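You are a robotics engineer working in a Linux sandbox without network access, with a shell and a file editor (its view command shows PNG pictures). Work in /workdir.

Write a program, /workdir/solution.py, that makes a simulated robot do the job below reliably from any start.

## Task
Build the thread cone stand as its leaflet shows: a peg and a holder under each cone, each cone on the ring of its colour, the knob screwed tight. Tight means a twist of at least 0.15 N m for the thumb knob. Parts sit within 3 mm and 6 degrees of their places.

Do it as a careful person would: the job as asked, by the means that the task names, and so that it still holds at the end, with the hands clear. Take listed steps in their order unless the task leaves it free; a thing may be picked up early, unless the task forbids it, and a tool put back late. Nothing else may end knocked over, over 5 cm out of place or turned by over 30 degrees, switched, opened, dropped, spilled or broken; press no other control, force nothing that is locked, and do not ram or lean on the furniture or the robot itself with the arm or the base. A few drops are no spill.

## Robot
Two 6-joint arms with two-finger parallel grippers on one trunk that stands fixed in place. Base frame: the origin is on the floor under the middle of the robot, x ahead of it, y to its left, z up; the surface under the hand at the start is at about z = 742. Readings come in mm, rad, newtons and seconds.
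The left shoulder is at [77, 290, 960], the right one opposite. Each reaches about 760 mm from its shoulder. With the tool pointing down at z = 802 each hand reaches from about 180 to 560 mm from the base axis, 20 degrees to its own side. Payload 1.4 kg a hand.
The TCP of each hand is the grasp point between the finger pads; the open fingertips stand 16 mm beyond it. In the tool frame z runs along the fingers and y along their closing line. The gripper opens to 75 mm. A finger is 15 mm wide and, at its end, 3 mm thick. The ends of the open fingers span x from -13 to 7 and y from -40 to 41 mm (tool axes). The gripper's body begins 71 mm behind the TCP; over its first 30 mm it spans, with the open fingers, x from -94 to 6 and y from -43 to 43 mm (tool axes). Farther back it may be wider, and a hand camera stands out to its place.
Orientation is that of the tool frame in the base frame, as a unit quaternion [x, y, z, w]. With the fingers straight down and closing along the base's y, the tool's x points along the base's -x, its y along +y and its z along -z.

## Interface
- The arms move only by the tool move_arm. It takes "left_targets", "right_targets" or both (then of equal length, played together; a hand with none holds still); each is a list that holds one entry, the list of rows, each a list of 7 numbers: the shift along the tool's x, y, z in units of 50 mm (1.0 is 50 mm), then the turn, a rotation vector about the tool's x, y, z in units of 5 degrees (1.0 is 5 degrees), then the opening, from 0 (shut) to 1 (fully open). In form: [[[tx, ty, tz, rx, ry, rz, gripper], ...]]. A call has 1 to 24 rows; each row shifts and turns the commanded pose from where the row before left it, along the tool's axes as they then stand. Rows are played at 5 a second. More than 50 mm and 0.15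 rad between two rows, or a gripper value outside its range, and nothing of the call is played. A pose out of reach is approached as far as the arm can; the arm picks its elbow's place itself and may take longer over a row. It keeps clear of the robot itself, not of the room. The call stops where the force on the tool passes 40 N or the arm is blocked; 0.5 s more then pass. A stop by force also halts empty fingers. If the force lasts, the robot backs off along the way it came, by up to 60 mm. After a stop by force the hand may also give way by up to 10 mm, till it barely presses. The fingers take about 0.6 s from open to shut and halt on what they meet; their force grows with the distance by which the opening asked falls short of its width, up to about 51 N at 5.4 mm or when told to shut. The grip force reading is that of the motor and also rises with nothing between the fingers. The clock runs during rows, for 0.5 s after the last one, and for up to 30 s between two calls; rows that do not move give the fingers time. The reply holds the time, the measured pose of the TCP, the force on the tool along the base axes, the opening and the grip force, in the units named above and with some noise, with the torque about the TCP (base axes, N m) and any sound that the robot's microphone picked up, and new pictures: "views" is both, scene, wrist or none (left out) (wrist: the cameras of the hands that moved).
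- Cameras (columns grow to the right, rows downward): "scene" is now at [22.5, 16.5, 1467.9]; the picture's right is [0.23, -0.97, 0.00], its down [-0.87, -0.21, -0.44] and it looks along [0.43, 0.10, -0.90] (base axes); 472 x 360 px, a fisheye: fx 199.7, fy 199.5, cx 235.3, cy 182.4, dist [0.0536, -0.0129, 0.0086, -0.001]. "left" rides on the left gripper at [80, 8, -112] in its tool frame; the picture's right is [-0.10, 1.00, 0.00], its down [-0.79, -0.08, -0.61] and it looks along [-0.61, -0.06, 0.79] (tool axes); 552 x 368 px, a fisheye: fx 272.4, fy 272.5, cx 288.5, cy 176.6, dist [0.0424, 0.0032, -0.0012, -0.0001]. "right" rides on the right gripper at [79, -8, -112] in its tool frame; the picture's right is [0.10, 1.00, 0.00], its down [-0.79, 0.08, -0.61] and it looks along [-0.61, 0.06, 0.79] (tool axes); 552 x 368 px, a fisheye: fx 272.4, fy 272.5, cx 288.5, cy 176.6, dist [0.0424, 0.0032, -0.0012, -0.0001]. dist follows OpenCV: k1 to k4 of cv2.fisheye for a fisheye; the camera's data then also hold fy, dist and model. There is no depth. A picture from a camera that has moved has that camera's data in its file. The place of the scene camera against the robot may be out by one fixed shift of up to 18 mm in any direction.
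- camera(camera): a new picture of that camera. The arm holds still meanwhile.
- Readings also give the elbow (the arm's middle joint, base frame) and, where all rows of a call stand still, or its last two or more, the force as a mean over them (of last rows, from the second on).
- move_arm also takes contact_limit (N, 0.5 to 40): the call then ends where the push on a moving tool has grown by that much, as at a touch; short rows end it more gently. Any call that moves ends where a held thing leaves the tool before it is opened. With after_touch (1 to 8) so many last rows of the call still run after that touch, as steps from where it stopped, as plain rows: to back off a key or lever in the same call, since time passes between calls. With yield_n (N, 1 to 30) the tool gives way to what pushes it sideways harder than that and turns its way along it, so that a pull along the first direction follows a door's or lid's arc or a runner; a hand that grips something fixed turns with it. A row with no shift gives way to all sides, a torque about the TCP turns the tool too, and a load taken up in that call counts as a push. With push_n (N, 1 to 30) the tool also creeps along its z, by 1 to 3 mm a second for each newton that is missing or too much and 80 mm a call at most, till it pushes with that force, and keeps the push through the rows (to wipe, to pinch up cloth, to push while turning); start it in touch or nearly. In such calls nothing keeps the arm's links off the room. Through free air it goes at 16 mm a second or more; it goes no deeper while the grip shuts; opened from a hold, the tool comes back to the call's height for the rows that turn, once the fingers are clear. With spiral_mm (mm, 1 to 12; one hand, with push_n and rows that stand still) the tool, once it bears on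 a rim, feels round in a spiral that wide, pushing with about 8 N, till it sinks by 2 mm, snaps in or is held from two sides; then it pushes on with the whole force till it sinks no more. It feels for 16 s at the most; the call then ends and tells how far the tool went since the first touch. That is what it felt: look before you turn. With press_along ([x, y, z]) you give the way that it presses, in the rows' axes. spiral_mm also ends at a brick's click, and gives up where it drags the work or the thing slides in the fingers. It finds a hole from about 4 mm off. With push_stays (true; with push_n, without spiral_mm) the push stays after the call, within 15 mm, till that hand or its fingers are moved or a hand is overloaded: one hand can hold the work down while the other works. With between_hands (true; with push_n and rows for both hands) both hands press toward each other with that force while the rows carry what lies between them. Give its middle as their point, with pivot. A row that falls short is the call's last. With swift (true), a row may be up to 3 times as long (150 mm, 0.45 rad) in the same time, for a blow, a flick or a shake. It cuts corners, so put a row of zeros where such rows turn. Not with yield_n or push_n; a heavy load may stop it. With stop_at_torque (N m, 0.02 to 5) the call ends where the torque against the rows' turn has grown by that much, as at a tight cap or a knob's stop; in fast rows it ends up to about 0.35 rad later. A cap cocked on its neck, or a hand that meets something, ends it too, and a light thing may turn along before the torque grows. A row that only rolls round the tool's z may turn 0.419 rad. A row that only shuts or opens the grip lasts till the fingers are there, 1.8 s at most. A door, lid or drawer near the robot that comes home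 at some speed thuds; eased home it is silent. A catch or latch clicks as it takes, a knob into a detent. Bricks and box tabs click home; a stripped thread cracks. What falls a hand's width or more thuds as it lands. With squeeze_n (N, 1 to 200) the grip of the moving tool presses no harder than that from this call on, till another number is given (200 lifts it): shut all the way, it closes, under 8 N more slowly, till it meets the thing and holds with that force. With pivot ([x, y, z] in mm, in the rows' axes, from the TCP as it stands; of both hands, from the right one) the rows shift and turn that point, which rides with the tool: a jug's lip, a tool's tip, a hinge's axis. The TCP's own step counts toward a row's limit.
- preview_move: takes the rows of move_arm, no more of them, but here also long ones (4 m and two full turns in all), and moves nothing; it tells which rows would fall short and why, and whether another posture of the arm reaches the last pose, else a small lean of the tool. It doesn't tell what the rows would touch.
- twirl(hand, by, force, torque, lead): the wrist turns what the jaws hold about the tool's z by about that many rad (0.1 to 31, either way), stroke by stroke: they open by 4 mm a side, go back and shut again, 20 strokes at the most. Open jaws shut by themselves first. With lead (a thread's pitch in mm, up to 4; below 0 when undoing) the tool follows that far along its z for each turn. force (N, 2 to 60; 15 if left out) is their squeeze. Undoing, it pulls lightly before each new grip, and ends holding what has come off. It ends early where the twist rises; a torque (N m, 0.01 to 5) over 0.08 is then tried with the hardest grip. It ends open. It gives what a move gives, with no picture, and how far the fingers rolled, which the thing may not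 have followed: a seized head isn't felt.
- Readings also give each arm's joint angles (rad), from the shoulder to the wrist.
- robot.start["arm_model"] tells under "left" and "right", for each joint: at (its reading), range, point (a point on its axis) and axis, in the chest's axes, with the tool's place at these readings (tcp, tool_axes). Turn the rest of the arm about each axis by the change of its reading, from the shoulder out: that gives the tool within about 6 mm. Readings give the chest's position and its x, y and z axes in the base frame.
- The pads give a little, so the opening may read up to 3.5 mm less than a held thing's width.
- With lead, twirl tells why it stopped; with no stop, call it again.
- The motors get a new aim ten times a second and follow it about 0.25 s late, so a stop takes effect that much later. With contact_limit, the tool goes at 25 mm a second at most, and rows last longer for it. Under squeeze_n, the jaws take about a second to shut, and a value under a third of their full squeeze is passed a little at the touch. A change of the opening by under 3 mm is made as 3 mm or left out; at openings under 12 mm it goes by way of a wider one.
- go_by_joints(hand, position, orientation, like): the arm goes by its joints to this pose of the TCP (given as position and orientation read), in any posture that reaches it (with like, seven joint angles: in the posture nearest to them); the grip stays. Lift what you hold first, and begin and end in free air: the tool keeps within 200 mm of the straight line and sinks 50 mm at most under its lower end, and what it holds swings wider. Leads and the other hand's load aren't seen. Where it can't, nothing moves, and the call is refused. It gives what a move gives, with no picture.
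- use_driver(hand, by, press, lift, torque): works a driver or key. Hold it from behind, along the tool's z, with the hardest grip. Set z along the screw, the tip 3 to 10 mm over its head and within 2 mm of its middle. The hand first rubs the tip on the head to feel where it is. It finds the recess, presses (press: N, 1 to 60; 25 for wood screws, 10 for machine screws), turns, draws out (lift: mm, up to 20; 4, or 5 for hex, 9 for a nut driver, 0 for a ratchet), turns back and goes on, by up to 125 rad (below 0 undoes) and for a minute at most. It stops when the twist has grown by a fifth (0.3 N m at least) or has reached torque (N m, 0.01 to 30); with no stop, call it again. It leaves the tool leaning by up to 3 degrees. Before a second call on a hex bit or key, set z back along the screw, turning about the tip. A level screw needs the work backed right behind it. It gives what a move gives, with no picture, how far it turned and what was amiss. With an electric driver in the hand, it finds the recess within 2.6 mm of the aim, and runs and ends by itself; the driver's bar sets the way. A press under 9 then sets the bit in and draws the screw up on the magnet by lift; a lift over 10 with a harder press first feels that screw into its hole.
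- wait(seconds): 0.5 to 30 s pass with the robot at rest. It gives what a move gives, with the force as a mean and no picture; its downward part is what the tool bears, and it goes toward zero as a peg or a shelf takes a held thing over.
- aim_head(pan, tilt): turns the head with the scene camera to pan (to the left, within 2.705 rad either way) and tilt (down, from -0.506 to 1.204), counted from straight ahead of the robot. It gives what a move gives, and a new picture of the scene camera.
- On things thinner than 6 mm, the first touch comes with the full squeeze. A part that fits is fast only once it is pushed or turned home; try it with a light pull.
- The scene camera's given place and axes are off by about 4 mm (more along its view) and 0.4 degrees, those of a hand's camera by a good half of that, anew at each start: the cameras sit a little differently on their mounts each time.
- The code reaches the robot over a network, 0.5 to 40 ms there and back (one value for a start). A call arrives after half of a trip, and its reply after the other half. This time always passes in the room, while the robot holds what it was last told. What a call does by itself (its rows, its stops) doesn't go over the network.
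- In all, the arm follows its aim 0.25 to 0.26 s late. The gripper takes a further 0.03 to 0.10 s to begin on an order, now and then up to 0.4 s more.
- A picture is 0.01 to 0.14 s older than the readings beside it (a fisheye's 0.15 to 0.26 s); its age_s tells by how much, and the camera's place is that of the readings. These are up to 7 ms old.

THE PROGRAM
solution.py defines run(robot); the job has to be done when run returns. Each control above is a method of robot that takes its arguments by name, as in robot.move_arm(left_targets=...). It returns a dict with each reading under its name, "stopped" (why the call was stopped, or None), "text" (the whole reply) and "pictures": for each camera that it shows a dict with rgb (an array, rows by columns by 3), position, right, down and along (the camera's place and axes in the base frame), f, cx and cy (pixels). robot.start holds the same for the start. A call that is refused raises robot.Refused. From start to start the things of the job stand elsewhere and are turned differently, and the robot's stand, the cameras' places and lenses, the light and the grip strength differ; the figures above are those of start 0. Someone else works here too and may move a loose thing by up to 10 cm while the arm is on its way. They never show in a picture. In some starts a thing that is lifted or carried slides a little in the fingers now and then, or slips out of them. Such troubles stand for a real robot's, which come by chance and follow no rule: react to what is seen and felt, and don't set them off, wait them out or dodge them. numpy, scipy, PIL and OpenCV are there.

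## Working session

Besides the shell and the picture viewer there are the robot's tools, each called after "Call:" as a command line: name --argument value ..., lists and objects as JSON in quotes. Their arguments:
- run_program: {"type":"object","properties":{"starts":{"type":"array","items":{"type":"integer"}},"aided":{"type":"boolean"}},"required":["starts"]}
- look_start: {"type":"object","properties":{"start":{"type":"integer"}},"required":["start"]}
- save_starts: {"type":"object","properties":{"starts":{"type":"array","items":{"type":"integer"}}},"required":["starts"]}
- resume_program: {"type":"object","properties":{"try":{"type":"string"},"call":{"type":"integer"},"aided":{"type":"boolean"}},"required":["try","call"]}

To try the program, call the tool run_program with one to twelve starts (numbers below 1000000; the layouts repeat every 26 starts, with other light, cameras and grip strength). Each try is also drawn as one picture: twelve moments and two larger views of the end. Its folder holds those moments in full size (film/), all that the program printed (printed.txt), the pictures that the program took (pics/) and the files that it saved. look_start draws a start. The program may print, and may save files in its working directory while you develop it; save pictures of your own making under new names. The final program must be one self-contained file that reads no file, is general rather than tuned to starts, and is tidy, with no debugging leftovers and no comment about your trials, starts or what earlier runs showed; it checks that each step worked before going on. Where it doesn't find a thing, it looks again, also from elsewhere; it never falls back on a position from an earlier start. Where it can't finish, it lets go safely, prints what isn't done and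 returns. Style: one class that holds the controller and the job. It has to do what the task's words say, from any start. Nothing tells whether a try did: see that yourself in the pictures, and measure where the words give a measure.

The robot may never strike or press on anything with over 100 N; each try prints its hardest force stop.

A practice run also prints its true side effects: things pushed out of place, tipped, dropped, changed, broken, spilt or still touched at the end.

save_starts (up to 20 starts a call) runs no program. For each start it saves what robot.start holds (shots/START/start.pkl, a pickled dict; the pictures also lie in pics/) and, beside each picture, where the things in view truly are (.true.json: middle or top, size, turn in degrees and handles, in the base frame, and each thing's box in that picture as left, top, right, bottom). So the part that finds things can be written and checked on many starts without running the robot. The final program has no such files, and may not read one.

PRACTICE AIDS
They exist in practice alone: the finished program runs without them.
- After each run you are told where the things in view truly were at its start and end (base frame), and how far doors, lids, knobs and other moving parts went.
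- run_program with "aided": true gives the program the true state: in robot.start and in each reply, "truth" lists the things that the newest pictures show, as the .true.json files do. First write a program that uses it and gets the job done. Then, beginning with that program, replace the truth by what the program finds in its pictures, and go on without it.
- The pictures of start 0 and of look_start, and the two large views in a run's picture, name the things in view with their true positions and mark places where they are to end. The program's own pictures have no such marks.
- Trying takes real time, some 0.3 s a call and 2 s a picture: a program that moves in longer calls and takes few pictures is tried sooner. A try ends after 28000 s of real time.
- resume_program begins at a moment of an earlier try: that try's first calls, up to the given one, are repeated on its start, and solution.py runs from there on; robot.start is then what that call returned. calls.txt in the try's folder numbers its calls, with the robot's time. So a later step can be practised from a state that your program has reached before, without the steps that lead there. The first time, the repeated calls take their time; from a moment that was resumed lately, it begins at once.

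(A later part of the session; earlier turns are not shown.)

```bash
cd /workdir; cat src/c_vision.py
```

```text
# ---------------------------------------------------------------------------------------------------- seeing

# How each ring differs from the wood round it, in log(red / green) and log(green / blue).
RING_HUES = {"blue": (-0.74, -1.0), "green": (-0.85, 0.15), "red": (0.85, -0.39), "yellow": (-0.14, 0.83)}


def camera_pose(picture):
    axes = Rotation.from_matrix(np.array([picture["right"], picture["down"], picture["along"]], float).T)
    return shift(picture["position"]) @ turn(axes.as_rotvec())


def new_view(picture, pose, hands=()):
    """A picture with its lens and pose; tone holds log(red / green), log(green / blue) and log brightness."""
    rgb = cv2.GaussianBlur(picture["rgb"].astype(np.float32), (0, 0), 0.6)
    mix = np.array([[1, -1, 0], [0, 1, -1], [1 / 3, 1 / 3, 1 / 3]], np.float32).T
    view = Record(pose=pose, colours=rgb @ mix, tone=np.log(rgb + 8) @ mix, layers={}, hands=list(hands),
                  focal=np.array([picture["f"], picture["fy"]]), centre=np.array([picture["cx"], picture["cy"]]),
                  lens=np.r_[picture["dist"][::-1], 1])
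    view.rgb = picture["rgb"]  #dbg
    view.cells = rays(view, np.mgrid[0.5:rgb.shape[1]:2, 0.5:rgb.shape[0]:2].T)
    return view


def project(view, points, pose=None):
    local = carry(inverse(view.pose if pose is None else pose), points)
    off = np.hypot(local[..., 0], local[..., 1]) + 1e-9
    angle = np.minimum(np.arctan2(off, local[..., 2]), 1.5)
    return view.centre + view.focal * local[..., :2] * (angle * np.polyval(view.lens, angle ** 2) / off)[..., None]


def rays(view, pixels):
    flat = (np.asarray(pixels, float) - view.centre) / view.focal
    angle = bent = np.linalg.norm(flat, axis=-1) + 1e-9
    for _ in range(6):
        angle = bent / np.polyval(view.lens, angle ** 2)
    local = np.concatenate([flat * (np.sin(angle) / bent)[..., None], np.cos(angle)[..., None]], -1)
    return local @ view.pose[:3, :3].T


def sample(image, pixels):
    flat = np.asarray(pixels, np.float32).reshape(-1, 2)
    padded = np.vstack([flat, np.zeros((1024 - len(flat) % 1024, 2), np.float32)]).reshape(-1, 1024, 2)
    values = cv2.remap(image, padded, None, cv2.INTER_LINEAR, borderMode=cv2.BORDER_REPLICATE)
    return values.reshape((-1,) + image.shape[2:])[:len(flat)].reshape(np.shape(pixels)[:-1] + image.shape[2:])


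def at_cells(cells, pixels):
    index = np.clip((pixels + 0.5) // 2, 0, np.array(cells.shape[1::-1]) - 1).astype(int)
    return cells[index[..., 1], index[..., 0]]


def in_picture(view, pixels, margin=3):
    half = np.array(view.tone.shape[1::-1]) / 2 - 0.5
    off = np.abs(pixels - half) + margin
    return np.all(off < half, -1) & (np.linalg.norm(off / view.focal, axis=-1) < 1.09)


def ring_marks(count=48):
    """Points along the middle of the base's rings, the outward direction there, and what to weigh the tone by."""
    outward = turn(Z, np.arange(count) * 2 * np.pi / count)[:, :3, 0]
    points = np.vstack([np.r_[at, BASE_TOP] + RING_RADIUS * outward for at in RINGS.values()])
    hues = np.repeat([(*RING_HUES[colour], 0) for colour in RINGS], count, 0)
    return points, np.tile(outward, (len(RINGS), 1)), hues / (hues ** 2).sum(1, keepdims=True)


def ring_scores(view, cameras):
    """How well the rings show, for each of many camera poses in the base's frame."""
    points, outward, hues = (marks[::3] for marks in ring_marks())
    pixels = project(view, np.vstack([points, points - 6.5 * outward, points + 6.5 * outward]), cameras)
    pixels = pixels.reshape(len(cameras), 3, -1, 2)
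    strength = (sample(view.tone, pixels) * hues).sum(-1)
    return (np.clip(strength[:, 0] - strength[:, 1:].max(1), 0, 0.7) * in_picture(view, pixels[:, 0])).mean(1)


def turned_to_rings(view, pose):
    """Of the four poses that give the base the same outline, the one that puts each ring's colour in its place."""
    poses, (points, _, hues) = pose @ turn(Z, np.arange(4) * np.pi / 2), ring_marks()
    return poses[(sample(view.tone, project(view, points, inverse(poses) @ view.pose)) * hues).sum((1, 2)).argmax()]


def fit_rings(view, camera, expected, spreads):
    """Refine a camera's pose in the base's frame from the rings. Returns it with the share of the rings seen.

    It is taken to differ from the expected pose by a nudge of about spreads.
    """
    points, outward, hues = ring_marks()
    for reach in (7, 3, 2):
        steps = np.arange(-reach - 7, reach + 7.01, 0.25)
        pixels = project(view, points[:, None] + steps[:, None] * outward[:, None], camera[None])
        strength = (sample(view.tone, pixels) * hues[:, None]).sum(-1)
        smooth = uniform_filter1d(strength, 17, axis=1)
        ridge = smooth[:, 24:-24] - np.maximum(smooth[:, :-48], smooth[:, 48:])
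        window = ridge.argmax(1)[:, None] + np.arange(49)
        profile = np.take_along_axis(strength, window, 1)
        before, after = profile[:, :5].mean(1), profile[:, -5:].mean(1)
        seen = (ridge.max(1) > 0.4) & in_picture(view, pixels).all(1) & (np.abs(before - after) < 0.3)
        if seen.sum() < 12:
            return camera, 0.0
        profile = profile - np.linspace(before, after, 49).T
        weight = np.clip(profile / np.maximum(profile.max(1, keepdims=True), 1e-3) - 0.25, 1e-6, 0.5)
        found = project(view, points + np.average(steps[window], 1, weight)[:, None] * outward, camera)[seen]
        along = unit(project(view, points + np.cross(Z, outward), camera) - project(view, points, camera))[seen]
        across = along[:, ::-1] * [-1, 1]

        def misfit(x):
            return np.r_[0.5 * x, ((project(view, points[seen], nudge(x * spreads) @ expected) - found) * across).sum(1)]

        so_far = camera @ inverse(expected)
        fit = least_squares(misfit, np.r_[origin(so_far), np.degrees(rotation_vector(so_far))] / spreads, loss="cauchy", f_scale=0.5)
        camera = nudge(fit.x * spreads) @ expected
    return camera, (np.abs(fit.fun[6:]) < 0.7).sum() / len(points)


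def nudge(x):
    """A small motion: three shifts in mm, then three turns in degrees."""
    return shift(x[..., :3]) @ turn(np.radians(x[..., 3:]))


def grid(*axes):
    return np.stack(np.meshgrid(*axes, indexing="ij"), -1).reshape(-1, len(axes))


def depths(eye, sights, things):
    """How far off each line of sight meets one of the things; endless where it meets none."""
    result = np.full(sights.shape[:-1], np.inf)
    for thing in things:
        start, ways = carry(inverse(thing.pose), eye), sights @ thing.pose[:3, :3]
        for piece in thing.pieces:
            away = piece.corners.mean(0) - start
            beside = away @ away - ((piece.corners - start - away) ** 2).sum(1).max()
            near = ways @ away >= (np.sqrt(beside) if beside > 0 else -np.inf)
            toward = piece.faces[:, :3] @ ways[near].T + 1e-9
            meets = -(piece.faces @ np.r_[start, 1])[:, None] / toward
            enter, leave = np.where(toward < 0, meets, 0).max(0), np.where(toward > 0, meets, np.inf).min(0)
            result[near] = np.minimum(result[near], np.where(enter < leave, enter, np.inf))
    return result


def depth_map(view, things):
    """For each cell of 2 x 2 pixels, how far off the nearest of the things, or the camera's own hand, is."""
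    things = things + view.hands
    keys = [(thing.kind, thing.pose.tobytes()) for thing in things]
    view.layers.update({key: depths(origin(view.pose), view.cells, [thing])
                        for key, thing in zip(keys, things) if key not in view.layers})
    return np.min([view.layers[key] for key in keys], 0)


def on_level(view, height):
    """Where each cell's line of sight comes down to a height."""
    return origin(view.pose) + view.cells * (height - view.pose[2, 3]) / np.minimum(view.cells[..., 2:], -1e-3)


# What things look like against the table's top: the middle of their tone, and its spread.
TINTS = {
    "table": ((0, 0, -0.1), (0.035, 0.035, 0.25)),
    "white": ((0.15, -0.05, 0.4), (0.06, 0.07, 0.33)),
    "black": ((0.10, -0.09, -0.95), (0.07, 0.08, 0.36)),
    "wood": ((0.40, 0.28, 0.0), (0.07, 0.1, 0.4)),
    "brown": ((0.37, 0.09, -0.55), (0.07, 0.08, 0.35)),
    "blue": ((-0.28, -0.62, -0.4), (0.13, 0.16, 0.4)),
    "green": ((-0.46, 0.37, -0.5), (0.13, 0.14, 0.4)),
    "red": ((1.2, -0.12, -0.6), (0.22, 0.2, 0.4)),
    "yellow": ((0.35, 1.15, -0.2), (0.11, 0.2, 0.4)),
}
SURE, FOUND, GONE = 0.8, 0.45, 0.3  # shares of a thing's outline that are borne out


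def likeness(tones, tints):
    """From 0 to 1: whether these tones are of their tints, rather than of the table or of anything else."""
    own, table = (np.exp(-0.5 * (((tones - tint[..., 0, :]) / tint[..., 1, :]) ** 2).sum(-1))
                  for tint in (np.asarray(tints), np.array(TINTS["table"])))
    return own / (own + table + 0.02)


def tints_of(thing):
    return [thing.colour if piece.tint == "thread" else piece.tint for piece in thing.pieces]


def blob_shares(cells):
    """For each cell that is set, a weight that gives all blobs of some size the same in sum."""
    _, labels, stats, _ = cv2.connectedComponentsWithStats(cells.astype(np.uint8))
    inward = np.minimum(cv2.distanceTransform(cells.astype(np.uint8), cv2.DIST_L2, 3)[cells], 4) ** 2
    return inward / np.bincount(labels[cells], inward)[labels[cells]] * np.minimum(stats[labels[cells], 4] / 30, 1) ** 2


def outline(view, thing, poses):
    """Points of the outline that a thing has in a view, for each of many poses."""
    points, steps, sides, pieces = EDGE_MARKS[thing.kind]
    eye = origin(view.pose)
    facing = np.moveaxis(sides @ (inverse(poses) @ np.r_[eye, 1]).T, -1, 0) > 0
    which, mark = np.nonzero(facing[..., 0] != facing[..., 1])
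    points = np.einsum("nij,nj->ni", poses[which, :3, :3], points[mark]) + origin(poses)[which]
    steps, bulges = (np.einsum("nij,nj->ni", poses[which, :3, :3], v[mark]) for v in (steps, sides[..., :3].sum(1)))
    outward = np.cross(steps, unit(points - eye))
    away = np.linalg.norm(points - eye, axis=1)
    return Record(which=which, points=points, away=away, pixel=away / view.focal[0], piece=pieces[mark],
                  length=np.linalg.norm(outward, axis=1), outward=unit(outward * (outward * bulges).sum(1)[:, None]),
                  tints=np.array([TINTS[tint or "table"] for tint in tints_of(thing)])[pieces[mark]],
                  depth=np.array([piece.half.min() for piece in thing.pieces])[pieces[mark]])


def match(views, hidden, thing, poses, reach=0):
    """For each pose: how much of the outline in sight is borne out, to within reach; and how much is in sight.

    hidden holds each view's depth map of all the other things. Near views count for more than far ones.
    """
    sums = []
    for view, others in zip(views, hidden):
        line = outline(view, thing, poses)
        wide = np.maximum(reach, 1.5 * line.pixel)
        inner = project(view, line.points - np.minimum(wide, line.depth)[:, None] * line.outward)
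        outer = project(view, line.points + wide[:, None] * line.outward)
        shown = in_picture(view, outer)
        shown &= np.minimum(at_cells(others, inner), at_cells(others, outer)) > line.away - 4 - 2 * wide
        inside, outside = sample(view.tone, inner), sample(view.tone, outer)
        borne_out = likeness(inside, line.tints) * np.minimum((((inside - outside) / [0.13, 0.13, 0.35]) ** 2).sum(1), 1)
        sums.append([np.bincount(line.which, weight * line.length / line.pixel ** 2, len(poses))
                     for weight in (1, shown, shown * borne_out)])
    whole, in_sight, borne_out = np.swapaxes(sums, 0, 1)
    return borne_out.sum(0) / (0.9 * in_sight.sum(0) + 0.1 * whole.max(0)), (in_sight / whole).max(0)


def find_edges(view, thing, pose, others, reach):
    """Outline points with an edge within reach (pixels), the planes through eye and edge, and their weights."""
    line, eye = outline(view, thing, pose[None]), origin(view.pose)
    steps = np.arange(-reach - 2, reach + 2.01, 0.25)
    pixels = project(view, line.points[:, None] + np.outer(line.pixel, steps)[..., None] * line.outward[:, None], view.pose[None])
    beside = [unit(line.points + k * line.pixel[:, None] * line.outward - eye) for k in (1, 3, -2)]
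    shown = in_picture(view, pixels).all(1) & np.isinf(depths(eye, beside[0], [Record(pose=pose, pieces=thing.pieces)]))
    shown &= depths(eye, np.array(beside), others).min(0) > line.away - 2 - 6 * line.pixel
    colours = sample(view.colours, pixels)
    slope = np.linalg.norm(colours[:, 10:-6] - colours[:, 6:-10], axis=-1)
    alike = likeness(sample(view.tone, pixels), line.tints[:, None])
    merit = np.sqrt(slope) * (0.1 + alike[:, :-16]) * (1.5 - alike[:, 16:]) * (1 - 0.3 * (steps[8:-8] / reach) ** 2)
    peaks = (slope >= np.roll(slope, 1, 1)) & (slope >= np.roll(slope, -1, 1))
    peaks[:, [0, -1]] = False
    best = (merit * peaks).argmax(1)
    top = slope[np.arange(len(best)), best]
    weight = np.maximum(slope - 0.7 * top[:, None], 1e-9) * (np.abs(np.arange(slope.shape[1]) - best[:, None]) <= 5)
    offset = np.average(np.broadcast_to(steps[8:-8], slope.shape), 1, weight) * line.pixel
    keep = shown & (best > 0)
    sights = unit(line.points + offset[:, None] * line.outward - eye)
    normals = unit(line.outward - sights * (line.outward * sights).sum(1)[:, None])
    trust = np.sqrt(np.minimum(line.length / line.pixel, 6) / 6) * np.minimum(top / 6, 1)
    return carry(inverse(pose), line.points[keep]), (normals / line.pixel[:, None])[keep], trust[keep]


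def nudged(thing, frame, x):
    """A thing's pose after nudges that are given in a frame."""
    return frame @ nudge(x) @ inverse(frame) @ thing.pose


def seek(views, hidden, thing, frame, spreads):
    """The nudge, about spreads wide, with which a thing's outline suits the views best."""
    random, tried, scale = np.random.default_rng(0), np.zeros((1, 6)), 1.0
    while True:
        reach = 0.7 * scale * spreads[:3].max()
        tried = np.vstack([tried, random.choice(tried, 120) + random.normal(size=(120, 6)) * scale * spreads])
        scores = match(views, hidden, thing, nudged(thing, frame, tried), reach)[0]
        scores -= 0.004 * ((tried / (spreads + 1e-9)) ** 2).sum(1)
        tried, scale = tried[np.argsort(-scores)[:12]], 0.65 * scale
        if reach < 1:
            return tried[0]


def locate(views, thing, others, frame, spreads):
    """As seek, then fitted to the pictures' edges: the pose, with what match says of it."""
    hidden, spreads = [depth_map(view, others) for view in views], np.asarray(spreads, float)

    def posed(y):
        return nudged(thing, frame, y[:6] * spreads)

    def misfit(y):
        """The last of the unknowns is how much all edges seem to lie outward."""
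        gaps = np.concatenate([trust * (((carry(posed(y), points) - origin(view.pose)) * normals).sum(1) + 0.3 * y[6])
                               for view, (points, normals, trust) in zip(views, edges)])
        return np.r_[y, np.sign(gaps) * np.sqrt(np.log1p((gaps / 0.6) ** 2))]

    y = np.r_[seek(views, hidden, thing, frame, spreads) / (spreads + 1e-9), 0]
    for reach in (4, 2.5, 2):
        edges = [find_edges(view, thing, posed(y), others + view.hands, reach) for view in views]
        y = least_squares(misfit, y, max_nfev=10).x
    score, shown = match(views, hidden, thing, posed(y)[None], 2.0)
    return Record(pose=posed(y), score=score[0], shown=shown[0])


def fit_arm(arm, angles, cameras, target):
    """An arm's joint offsets, root and camera mount, from where its camera was at these angles, looking at a target."""
    spreads = np.array([0.5, 0.5, 0.5, 2, 1.5, 2.5, 20, 20, 15, 0.4, 1, 1, 2.5, 2.5, 3, 0.25, 0.25, 0.25])
    targets = carry(inverse(cameras), [target])

    def model(x):
        x = x * spreads
        return Record(side=arm.side, offsets=np.radians(x[:6]), root=arm.given.root @ nudge(x[6:12]),
                      mount=arm.given.mount @ nudge(x[12:]))

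    def misfit(x):
        tried = model(x)
        errors = inverse(cameras) @ tool_at(tried, angles + tried.offsets) @ tried.mount
        return np.r_[x, (carry(errors, targets) - targets).ravel() / 0.55, np.degrees(rotation_vector(errors)).ravel() / 0.12]

    fit = least_squares(misfit, np.zeros(len(spreads)), loss="soft_l1", f_scale=2)
    return model(fit.x), np.sqrt(np.mean(fit.fun[len(spreads):] ** 2))
```

```bash
cd /workdir; cat src/d_motion.py
```

```text
# ---------------------------------------------------------------------------------------------------- the job

class ConeStandJob:
    """Drives the robot through the leaflet's steps. A step that goes wrong raises RuntimeError and is tried anew."""

    def __init__(self, robot):
        self.robot = robot
        self.reading = robot.start
        self.random = np.random.default_rng(0)
        self.arms = [self.new_arm("left", -1), self.new_arm("right", 1)]
        self.trunk = new_thing("trunk", np.eye(4))
        self.base, self.leaflet, self.rack = new_thing("base"), new_thing("leaflet"), new_thing("rack")
        self.things = [self.trunk, self.base, self.leaflet, self.rack]
        self.things += [new_thing("cone", colour=colour) for colour in RINGS]
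        self.things += [new_thing(kind) for kind in ["mast"] + ["peg"] * 4 + ["cross"] + ["holder"] * 4 + ["knob"]]
        self.table = 742.0
        self.table_tones = {}
        self.foreseen = []
        self.held = None

    # ------------------------------------------------------------------------------------------------ moving

    def new_arm(self, name, side):
        """An arm as its readings have it (given), and as it is found to be (root, offsets, its camera's mount)."""
        root = shift([60, -300 * side, 960])
        arm = Record(name=name, side=side, given=Record(side=side, root=root), root=root, offsets=np.zeros(6),
                     lag=np.zeros(6), gap=FULL_GAP, astray=False)
        arm.aim = self.read_tool(arm)
        arm.mount = arm.given.mount = inverse(arm.aim) @ camera_pose(self.reading["pictures"][name])
        return arm

    def other(self, arm):
        return self.arms[arm is self.arms[0]]

    def read_tool(self, arm):
        axes = Rotation.from_quat(self.reading[arm.name + "_orientation"]).as_rotvec()
        return shift(self.reading[arm.name + "_position"]) @ turn(axes)

    def joints(self, arm, given=None):
        """The true joint angles now, or those that go with a pose in the terms of the readings."""
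        q = joints_for(arm.given, self.read_tool(arm) if given is None else given)
        return q + arm.offsets + sag(arm, q)

    def gap(self, arm):
        return self.reading[arm.name + "_finger_gap"]

    def holds(self, arm):
        return self.held is not None and self.held.arm is arm

    def is_parked(self, arm):
        return np.abs(self.joints(arm) - PARKED).max() < 0.15

    def aimed(self, arm):
        return self.joints(arm, arm.aim)

    def tool(self, arm):
        return tool_at(arm, self.joints(arm))

    def play(self, arm, aims=(), gap=None, hold=1, **options):
        """Send the joints' aims through these angles, a row for each. Returns why the robot stopped, if it did."""
        if gap is not None:
            arm.gap = gap
        steps = []
        for q in aims:
            target, pieces = tool_at(arm.given, q - arm.offsets - sag(arm, q)), 2
            while pieces > 1:
                rest = inverse(arm.aim) @ target
                move, spin = origin(rest), rotation_vector(rest)
                pieces = np.ceil(max(np.linalg.norm(move) / 49, np.linalg.norm(spin) / 0.148, 0.5))
                steps.append(np.round(np.r_[move / 50, np.degrees(spin) / 5] / pieces, 3))
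                arm.aim = arm.aim @ shift(steps[-1][:3] * 50) @ turn(np.radians(steps[-1][3:] * 5))
        rows = [[*step.tolist(), arm.gap / FULL_GAP] for step in steps + [np.zeros(6)] * hold]
        for first in range(0, len(rows), 24):
            self.reading = self.robot.move_arm(**{arm.name + "_targets": [rows[first:first + 24]]}, **options)
            arm.astray |= "out of reach" in self.reading["text"]
            if self.reading["stopped"]:
                arm.aim = self.read_tool(arm)
                return self.reading["stopped"]
        return None

    def move(self, arm, aims=(), gap=None, hold=1, **options):
        stopped = self.play(arm, aims, gap, hold, **options)
        if stopped:
            raise RuntimeError(f"the {arm.name} arm was stopped: {stopped}")

    def follow(self, arm, path, gap=None, speed=1.0):
        """Go through free air along a path of joint angles, easing in and out."""
        for _ in range(2):
            corners = np.vstack([self.aimed(arm), path])
            dense = np.vstack([np.linspace(a, b, 30) for a, b in zip(corners, corners[1:])])
            steps = inverse(tool_at(arm, dense[:-1])) @ tool_at(arm, dense[1:])
            rows = np.r_[0, np.cumsum(np.max([np.linalg.norm(origin(steps), axis=1) / 45,
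                                              np.linalg.norm(rotation_vector(steps), axis=1) / 0.135,
                                              np.abs(np.diff(dense, axis=0)).max(1) / 0.16], axis=0) / speed + 1e-9)]
            count = int(rows[-1] + 2.8)
            pace = np.minimum(np.minimum(np.arange(count) + 1, count - np.arange(count)) / 2.5, 1)
            marks = np.cumsum(pace) / pace.sum() * rows[-1]
            self.move(arm, np.stack([np.interp(marks, rows, column) for column in dense.T], 1), gap, hold=2)
            if not arm.astray:
                arm.lag = self.aimed(arm) - self.joints(arm)
                return
            arm.aim, arm.astray, path = self.read_tool(arm), False, corners[-1:]
        raise RuntimeError(f"the {arm.name} arm could not get where it was sent")

    def park(self, but=None):
        for arm in self.arms:
            if arm is not but and not self.is_parked(arm):
                self.follow(arm, self.route(arm, PARKED))

    def travel(self, arm, goal, gap=None):
        """Take one arm to these joint angles, round all that is known, with the other arm out of the way."""
        self.park(but=arm)
        self.follow(arm, self.route(arm, goal, gap), gap)

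    def line(self, arm, target, gap=None, speed=0.5):
        """Move the tool straight to a pose, allowing for how far the joints trail their aims."""
        start = self.tool(arm)
        shares = np.linspace(0, 1, 6)[1:]
        poses = (shift(origin(start) + shares[:, None] * origin(target - start))
                 @ turn(rotation_vector(target @ inverse(start)), shares) @ turn(rotation_vector(start)))
        self.follow(arm, joints_for(arm, poses) + arm.lag, gap, speed)

    def settle(self, arm, target, tolerance=1.5):
        """Nudge the tool till the readings put it at the pose."""
        for _ in range(3):
            if np.abs(origin(target - self.tool(arm))).max() < tolerance:
                break
            self.move(arm, [self.aimed(arm) + 0.9 * (joints_for(arm, target) - self.joints(arm))])
            arm.lag = self.aimed(arm) - self.joints(arm)

    def held_pose(self):
        arm = self.held.arm
        return tool_at(arm, self.joints(arm) - FLEX * (self.aimed(arm) - self.joints(arm) - arm.lag)) @ self.held.pose

    def bear(self, steps, hold=1, **options):
        """Lead the held part through steps (pose, force at its foot[, torque]), as far as what it touches lets it."""
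        arm, aims = self.held.arm, []
        for pose, *load in steps:
            q = joints_for(arm, pose @ inverse(self.held.pose))
            aims.append(q + arm.lag + (1 + FLEX) * joint_give(arm, q, origin(pose), *load))
        return self.play(arm, aims, hold=hold, **options)

    # ------------------------------------------------------------------------------------------------ planning

    def clearance(self, arm, q, gap, loaded=False, ignore=(), other_joints=PARKED):
        """The least room round the arm at each set of joint angles, up to ROOMY; below zero where it can't go."""
        q = np.asarray(q)
        in_hand = hand_balls(gap)
        if loaded:
            balls = np.array(KINDS[self.held.part.kind].balls, float)
            in_hand = np.vstack([in_hand, np.c_[carry(self.held.pose, balls[:, :3]), balls[:, 3]]])
        result = np.minimum(joint_room(q - arm.offsets) * 300, ROOMY)
        possible = result > 0
        if not possible.any():
            return result
        middles, radii = arm_balls(arm, q[possible], in_hand)
        middles[:, :FINGERTIP_BALLS, 2] += 14
        radii = np.broadcast_to(radii, middles.shape[:2])
        room = middles[..., 2] - radii - self.table
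        for thing in self.known() + self.foreseen:
            if any(thing is other for other in ignore) or self.held and thing is self.held.part:
                continue
            for piece in thing.pieces:
                frame = thing.pose @ piece.frame
                reach = np.abs(frame[:3, :3]) @ piece.half + ROOMY + 55
                near = middles[..., 2] < frame[2, 3] + reach[2]
                for axis in (0, 1):
                    near &= np.abs(middles[..., axis] - frame[axis, 3]) < reach[axis]
                if thing.kind == "trunk":
                    near[:, -1] = False
                if near.any():
                    room[near] = np.minimum(room[near], distance(piece, carry(inverse(frame), middles[near])) - radii[near])
        count = len(in_hand)
        own = distance(SHOULDER, middles[:, :count] - origin(arm.root) - origin(SHOULDER.frame)) - radii[:, :count]
        room[:, :count] = np.minimum(room[:, :count], own)
        for ball, radius in zip(*arm_balls(self.other(arm), other_joints, np.array([(-20, 0, -40, 85), (10, 0, -125, 100)]))):
            room = np.minimum(room, np.linalg.norm(middles - ball, axis=-1) - radius - radii)
        result[possible] = np.minimum(result[possible], room.min(1))
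        return result

    def route(self, arm, goal, gap=None):
        """A clear path of joint angles from here to the goal: the shortest through a cloud of random stations."""
        start = np.clip(self.joints(arm), JOINT_LOW + 0.02, JOINT_HIGH - 0.02)
        loaded = self.holds(arm)
        gap = KINDS[self.held.part.kind].width if loaded else gap or arm.gap
        ends = np.array([start, goal])

        def room(q):
            return self.clearance(arm, q, gap, loaded, other_joints=self.joints(self.other(arm)))

        end_room = room(ends)

        def is_clear(a, b, wanted):
            q = np.linspace(a, b, int(np.abs(b - a).max() / 0.03) + 2)
            slack = end_room - 3 + 60 * np.maximum(np.abs(q[:, None] - ends).max(-1) - 0.05, 0)
            return np.all(room(q) >= np.minimum(slack.min(1), wanted))

        if is_clear(start, goal, TRAVEL_ROOM):
            return ends[1:]
        for wanted, spread in ((TRAVEL_ROOM, 0.15), (TRAVEL_ROOM, 0.3), (12, 0.3), (8, 0.5)):
            shares = np.clip(self.random.uniform(-0.4, 1.4, (300, 1)), 0, 1)
            scatter = self.random.normal([0, -0.8, 0, 0, 0, 0], 1, (300, 6)) * self.random.uniform(0.3, 1.5, (300, 1))
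            cloud = start + shares * (goal - start) + spread * scatter
            raised = joints_for(arm, shift(np.outer([30, 60, 100, 150, 200], Z))[:, None] @ tool_at(arm, ends))
            cloud = np.vstack([raised.reshape(-1, 6), cloud])
            nodes = np.vstack([ends, cloud[room(cloud) >= wanted][:90]])
            lengths = np.linalg.norm((nodes[:, None] - nodes) * [1.5, 1.5, 1, 1, 1, 0.7], axis=-1) + 0.05
            lengths[0, 1] = lengths[1, 0] = np.inf
            checked = set()
            for _ in range(250):
                cost, before = dijkstra(lengths, indices=1, return_predecessors=True)
                if np.isinf(cost[0]):
                    break
                path = [0]
                while path[-1] != 1:
                    path.append(before[path[-1]])
                for a, b in zip(path, path[1:]):
                    if (a, b) not in checked and not is_clear(nodes[a], nodes[b], wanted):
                        lengths[a, b] = lengths[b, a] = np.inf
                        break
                    checked.add((a, b))
                else:
                    return nodes[path[1:]]
        raise RuntimeError(f"the {arm.name} arm has no clear way")

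    def rate(self, arm, part, poses):
        """How good each row of tool poses is for handling the part: the room round the arm, less for a big twist."""
        q = joints_for(arm, poses)
        room = self.clearance(arm, q, open_gap(part.kind), ignore=[part]).min(-1)
        score = np.minimum(room, 20) + 0.1 * room - 1.5 * np.abs(q[..., 0, 5]) - 2 * np.abs(q[..., 0, 4] - np.pi / 2)
        return np.where(room >= LEAST_ROOM, score + 10, -np.inf)

    def rate_picks(self, arm, part, pose, tilts=TILTS):
        """Scores and tool poses for gripping a part at a pose, by tilt and way round."""
        tools = pose @ grip_poses(part.kind, tilts)
        lifts = shift(np.outer(np.linspace(0, hover_height(part.kind), 4), Z))
        return self.rate(arm, part, lifts @ tools[:, :, None]), tools

    def rate_fits(self, arm, part, goal, grips):
        """Scores and lean directions for fitting a part at its goal, for tool poses given in the part's frame."""
        spec, tools = KINDS[part.kind], goal @ grips
        lifts = shift(np.outer(np.linspace(0, max(spec.clear + 20, hover_height(part.kind)), 5), Z))
        score = self.rate(arm, part, lifts @ tools[..., None, :, :])
        q = joints_for(arm, tools)
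        score[(q[..., 3] > JOINT_HIGH[3] - 0.005 * spec.push) | (q[..., 2] > JOINT_HIGH[2] - 0.004 * spec.push)] = -np.inf
        across = unit(tools[..., :3, 1] * [1, 1, 0])
        ways = np.stack([np.cross(across, Z), np.cross(Z, across)], -2)
        if spec.lean:
            leaned = shift(spec.entry * Z) @ about(origin(goal), turn(np.cross(Z, ways), spec.lean)) @ tools[..., None, :, :]
            leans = self.rate(arm, part, leaned[..., None, :, :])
            score = np.minimum(score, leans.max(-1) + 2)
            return score, np.take_along_axis(ways, leans.argmax(-1)[..., None, None], -2)[..., 0, :]
        return score, ways[..., 0, :]

    def plan(self, parts, goals):
        """For every part and goal, the best way to pick the one and fit it at the other with one hand."""
        kind, plans = parts[0].kind, {}
        handy = -0.06 * np.abs(np.degrees(TILTS) - 15) - 0.1 * np.maximum(np.degrees(TILTS) - 35, 0)
        for arm in self.arms:
            fits = [self.rate_fits(arm, parts[0], goal, grip_poses(kind, TILTS))[0].max(1) for goal in goals]
            for i, part in enumerate(parts):
                picks, tools = self.rate_picks(arm, part, part.pose)
                for j, fit in enumerate(fits):
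                    score = np.minimum(picks.max(1), fit) + 0.2 * (picks.max(1) + fit) + handy
                    k = score.argmax()
                    if np.isfinite(score[k]) and ((i, j) not in plans or score[k] > plans[i, j].score):
                        grip = inverse(part.pose) @ tools[k, picks[k].argmax()]
                        plans[i, j] = Record(score=score[k], arm=arm, part=part, grip=grip, tilt=TILTS[k])
        return plans
```

```bash
cd /workdir; cat src/e_see.py
```

```text
    # ------------------------------------------------------------------------------------------------ looking

    def known(self, but=None):
        return [thing for thing in self.things if thing.pose is not None and thing is not but]

    def missing(self):
        return [thing for thing in self.things if thing.pose is None]

    def loose(self):
        """The parts that are neither fitted nor held."""
        return [thing for thing in self.things
                if thing.kind in KINDS and thing.seat is None and not (self.held and thing is self.held.part)]

    def set_base(self, pose):
        self.base.pose = pose
        for thing in self.things:
            if thing.seat is not None:
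                thing.pose = pose @ thing.seat

    def balance(self, camera, view):
        """Set a view's tones against those of the table's top, as this camera has seen it so far."""
        bare = on_table(on_level(view, self.table), -150) & np.isinf(depth_map(view, self.known()))
        self.table_tones.setdefault(camera, []).append(view.tone[::2, ::2][bare][::20])
        view.tone = view.tone - np.median(np.vstack(self.table_tones[camera]), 0)
        return view

    def look(self, arm):
        """A picture from a hand's camera."""
        picture = self.robot.camera(camera=arm.name)["pictures"][arm.name]
        if self.held:
            self.held.part.pose = self.held_pose()
        hand = Record(kind="hand", pose=self.tool(arm), pieces=hand_pieces(self.gap(arm)))
        return self.balance(arm.name, new_view(picture, hand.pose @ arm.mount, [hand]))

    def look_from_head(self, pan):
        picture = self.robot.aim_head(pan=pan, tilt=1.0)["pictures"]["scene"]
        return self.balance("scene", new_view(picture, camera_pose(picture)))

    def look_round(self, arm):
        """Pictures from high over a hand's half of the table, looking left and right."""
        views = []
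        for station in LOOKOUTS[self.clearance(arm, LOOKOUTS, FULL_GAP, self.holds(arm)) > LEAST_ROOM]:
            self.travel(arm, station, None if self.holds(arm) else FULL_GAP)
            views.append(self.look(arm))
        return views

    def best_views(self, views, thing):
        """The few views that show most of a thing."""
        shares = [match([view], [depth_map(view, self.known(thing))], thing, thing.pose[None])[1][0] for view in views]
        worth = [share ** 2 / np.linalg.norm(middle(thing) - origin(view.pose)) for share, view in zip(shares, views)]
        return [views[k] for k in np.argsort(worth)[:-4:-1]]

    def find_near(self, views, thing, spread=4, spin=3):
        """Find a thing close to where it is taken to be."""
        return locate(self.best_views(views, thing), thing, self.known(thing), shift(middle(thing)),
                      [spread, spread, 0, 0, 0, spin])

    def guesses(self, views, thing, fallen):
        """A few poses that a missing thing may have, where the views show its tint."""
        tint, spin = tints_of(thing)[0], 180 if fallen else 90 if thing is self.rack else 45
        alike = [other for other in self.known() if other.pieces[0].tint in (tint, None)]
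        seeds = [(likeness(view.tone[::2, ::2], TINTS[tint]) > 0.6) & np.isinf(depth_map(view, alike)) for view in views]
        hidden = [depth_map(view, self.known()) for view in views]
        for floor in (0, BASE_TOP) if fallen else (0,):
            for rest in resting_poses(thing, fallen):
                guess = new_thing(thing.kind, shift((self.table + floor) * Z) @ rest)
                levels = [on_level(view, middle(guess)[2]) * [1, 1, 0] for view in views]
                blobs = [cells & on_table(level) for cells, level in zip(seeds, levels)]
                spots = np.vstack([level[cells] for cells, level in zip(blobs, levels)])
                odds = np.concatenate([blob_shares(cells) for cells in blobs])
                odds *= (room_at(spots + (self.table + 20) * Z, self.known()) < 0) == bool(floor)
                if odds.any():
                    spots = self.random.choice(spots, 1000, p=odds / odds.sum())
                    poses = shift(spots) @ turn(Z, np.radians(self.random.uniform(-spin, spin, 1000))) @ guess.pose
                    scores = match(views, hidden, thing, poses, 0.7 * leeway(thing))[0]
                    for _ in range(4):
                        if scores.max() > 0.15:
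                            yield poses[scores.argmax()]
                            scores[np.linalg.norm(spots - spots[scores.argmax()], axis=1) < 3 * leeway(thing)] = 0

    def search(self, views, thing, fallen):
        """Look all over the views for a missing thing: standing as it was laid out, or fallen in any way."""
        if thing.kind in ("peg", "mast") and not fallen and self.rack.pose is not None:
            poses, spreads = [self.rack.pose @ shift([x, 0, RACK_FLOOR]) for x in RACK_SLOTS], (3, 0)
        else:
            poses, spreads = self.guesses(views, thing, fallen), (leeway(thing), 12)
        best = Record(score=FOUND, pose=None)
        for guess in (new_thing(thing.kind, pose, thing.colour) for pose in poses):
            if best.score < SURE and room_at(middle(guess), self.known()) > 3:
                found = self.find_near(views, guess, *spreads)
                if found.score > best.score and found.shown > 0.5:
                    best = found
        thing.pose = best.pose
        if thing is self.base and best.pose is not None:
            self.set_base(turned_to_rings(self.best_views(views, thing)[0], best.pose))
        self.note('SEARCH', name(thing), fallen, *([] if best.pose is None else [middle(thing), best.pose[2, 2], best.score, best.shown]))  #dbg

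    def take_stock(self, views, things):
        """Bring what is known of these things up to date with the views."""
        for thing in things:
            if thing.pose is not None:
                found = self.find_near(views, thing)
                if found.shown > 0.4:
                    if found.score <= FOUND: self.note('LOST', name(thing), origin(thing.pose), found.score, found.shown)  #dbg
                    thing.pose = found.pose if found.score > FOUND else None
        for fallen in (False, True):
            for thing in things:
                if thing.pose is None and (thing.kind in KINDS or not fallen):
                    self.search(views, thing, fallen)

    def sight_base(self, view, spread):
        """The camera's pose in the base's frame, where the base may seem so far off, and the share of its rings seen."""
        frame = shift(middle(self.base))
        pose = nudged(self.base, frame, seek([view], [depth_map(view, self.known(self.base))], self.base, frame,
                                             spread * np.array([1, 1, 0.5, 0.1, 0.1, 0.15])))
        cameras = inverse(np.array([pose, self.base.pose]))[:, None] @ view.pose
        cameras = (cameras @ turn(np.radians(grid(*[np.linspace(-2, 2, 5)] * 3)))).reshape(-1, 4, 4)
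        return fit_rings(view, cameras[ring_scores(view, cameras).argmax()], inverse(self.base.pose) @ view.pose,
                         spread * np.array([1, 1, 0.25, 0.05, 0.05, 0.25]) * (1 if spread < 5 else 10))

    def calibration_stations(self, arm, count=7):
        """Joint angles from which a hand's camera sees the base's rings well, as unlike each other as can be."""
        *place, yaw, tilt, roll = self.random.uniform([-230, -330, 130, -2.2, -0.3, -0.6], [130, 330, 300, 2.2, 0.7, 0.6],
                                                      (8000, 6)).T
        tools = shift(origin(self.base.pose) + np.transpose(place)) @ turn(Z, yaw) @ turn(Y, np.pi - tilt) @ turn(X, roll)
        view = new_view(self.robot.start["pictures"][arm.name], arm.mount)
        rings = carry(self.base.pose, ring_marks(6)[0])
        pixels = project(view, rings, tools @ arm.mount)
        hand = depth_map(view, [Record(kind="hand", pose=np.eye(4), pieces=hand_pieces(FULL_GAP))])
        shown = (np.isinf(at_cells(hand, pixels + [0, 15])) & in_picture(view, pixels, 20)).mean(1)
        away = origin(tools @ arm.mount) - rings.mean(0)
        q = joints_for(arm, tools)
        worth = shown ** 3 * np.minimum(unit(away)[:, 2], 0.8) / np.maximum(np.linalg.norm(away, axis=1), 280) * (q[:, 2] > 0.9)
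        for way in (0 * Z, X, -X, Y, -Y):
            tried = worth > 0.3 * worth.max()
            worth[tried] *= self.clearance(arm, joints_for(arm, shift(30 * way) @ tools[tried]), FULL_GAP) >= TRAVEL_ROOM
            worth[~tried] = 0
        chosen = [np.argmax(worth / (1 + np.abs(q[:, 5])))]
        while len(chosen) < count:
            unlike = np.linalg.norm(np.clip(q[:, None] - q[chosen], -1, 1), axis=-1).min(1)
            chosen.append(np.argmax(unlike * worth ** 1.5))
        self.note('stations', (worth > 0).sum(), worth[chosen] * 3500)  #dbg
        return q[sorted((k for k in chosen if worth[k] > 0), key=lambda k: -np.inf if k == chosen[0] else q[k, 5])]

    def calibrate(self, arm):
        """Find what an arm's readings and its camera's mount are off by, from views of the base's rings."""
        angles, cameras, misfit = [], [], np.inf
        for station in self.calibration_stations(arm):
            if self.clearance(arm, [station], FULL_GAP)[0] > LEAST_ROOM:
                self.travel(arm, station)
                camera, share = self.sight_base(self.look(arm), 8 if cameras else 25)
                self.note('cal', arm.name, share)  #dbg
                if share > 0.4:
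                    angles.append(self.joints(arm) - arm.offsets)
                    cameras.append(self.base.pose @ camera)
                    model, misfit = fit_arm(arm, np.array(angles), np.array(cameras), middle(self.base))
                    arm.offsets, arm.root, arm.mount = model.offsets, model.root, model.mount
        self.note('calibrated', len(cameras), misfit, np.degrees(arm.offsets), origin(arm.root - arm.given.root))  #dbg
        return len(cameras) >= 5 and misfit < 2.5

    def find_large_things(self):
        """Find base, leaflet and rack from the head, or failing that from the hands."""
        large = [self.base, self.leaflet, self.rack]
        for pan in (0.0, 0.4, -0.4):
            if pan == 0 or any(thing.pose is None for thing in large):
                self.take_stock([self.look_from_head(pan)], large)
        for arm in self.arms:
            for view in self.look_round(arm) if self.base.pose is None or self.rack.pose is None else []:
                self.take_stock([view], [thing for thing in large if thing.pose is None])
        if self.base.pose is None or self.rack.pose is None:
            raise RuntimeError("the base or the rack of pegs is nowhere to be seen")

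    def get_bearings(self):
        """With the arms out of the head's sight, find the large things; then fit each arm's model against the base."""
        for arm in self.arms:
            self.follow(arm, [self.joints(arm) - [0, 0.35, 0, 0, 0, 0], PARKED])
        for _ in range(3):
            self.find_large_things()
            self.foreseen = [new_thing("clutter", shift(self.table * Z))]
            self.foreseen += [new_thing("mast", self.rack.pose @ shift([x, 0, RACK_FLOOR])) for x in RACK_SLOTS[::4]]
            if all(self.calibrate(arm) for arm in self.arms):
                self.trunk.pose = shift(sum(origin(arm.root - arm.given.root) for arm in self.arms) / 2)
                self.foreseen = []
                return
            self.park()
        raise RuntimeError("the hands' cameras don't agree with the arms' readings")

    def survey(self):
        """Look over the whole table with both hands, and find where all loose things now are."""
        arms = sorted(self.arms, key=self.is_parked)
        self.take_stock([view for arm in arms for view in self.look_round(arm)], [self.rack] + self.loose())

    def find_base_again(self, view, point):
        """Set the base's pose from a hand's picture, so that it is right against this hand at a point on the base."""
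        self.set_base(shift((self.table - self.base.pose[2, 3]) * Z) @ self.base.pose)
        camera, share = self.sight_base(view, 4)
        if share > 0.1:
            seen = view.pose @ inverse(camera)
            pose = shift(carry(seen, point)) @ turn(Z, heading(seen)) @ shift(-point)
            self.note('base', share, origin(pose - self.base.pose), np.degrees(rotation_vector(seen @ inverse(self.base.pose))))  #dbg
            self.set_base(pose)
        if share <= 0.1: self.note('NO BASE', share)  #dbg
        return share > 0.1

    def inspect(self, arm, part):
        """From just above a part, see that it is still there, and exactly where."""
        found = locate([self.look(arm)], part, self.known(part), shift(middle(part)), [5, 5, 0.7, 0, 0, 2])
        self.note('inspect', origin(found.pose - part.pose), found.score, found.shown, 'err', self.error(part, found.pose))  #dbg
        if found.score < GONE:
            part.pose = None
            raise RuntimeError(f"the {name(part)} is no longer where it was")
        part.pose = found.pose

    def grips(self):
        """Whether the fingers stand as wide as the part that they should hold."""
        return abs(self.gap(self.held.arm) + 1 - KINDS[self.held.part.kind].width) < 5

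    def check_hold(self, view):
        """See that the part is in the fingers, and how it sits there."""
        part, tool = self.held.part, self.tool(self.held.arm)
        if not self.grips():
            raise RuntimeError(f"the {name(part)} is not in the fingers")
        pads = tool @ shift(KINDS[part.kind].grip[1] * Z) @ turn(Y, np.arctan2(self.held.pose[0, 2], self.held.pose[2, 2]))
        found, slid = (locate([view], part, self.known(part), pads, spreads)
                       for spreads in ([1.5, 0.4, 0.4, 0.2, 0.2, 0.3], [3, 0.4, 6, 0.3, 5, 0.5]))
        if slid.score > found.score + 0.15:
            self.note('SLID', found.score, slid.score)  #dbg
            found = slid
        self.note('hold', origin(inverse(pads) @ found.pose @ inverse(part.pose) @ pads), np.degrees(rotation_vector(inverse(pads) @ found.pose @ inverse(part.pose) @ pads)), found.score, found.shown, 'err', self.error(part, part.pose), '->', self.error(part, found.pose), 'gap', self.gap(self.held.arm))  #dbg
        if found.score > GONE:
            part.pose, self.held.pose = found.pose, inverse(tool) @ found.pose
```

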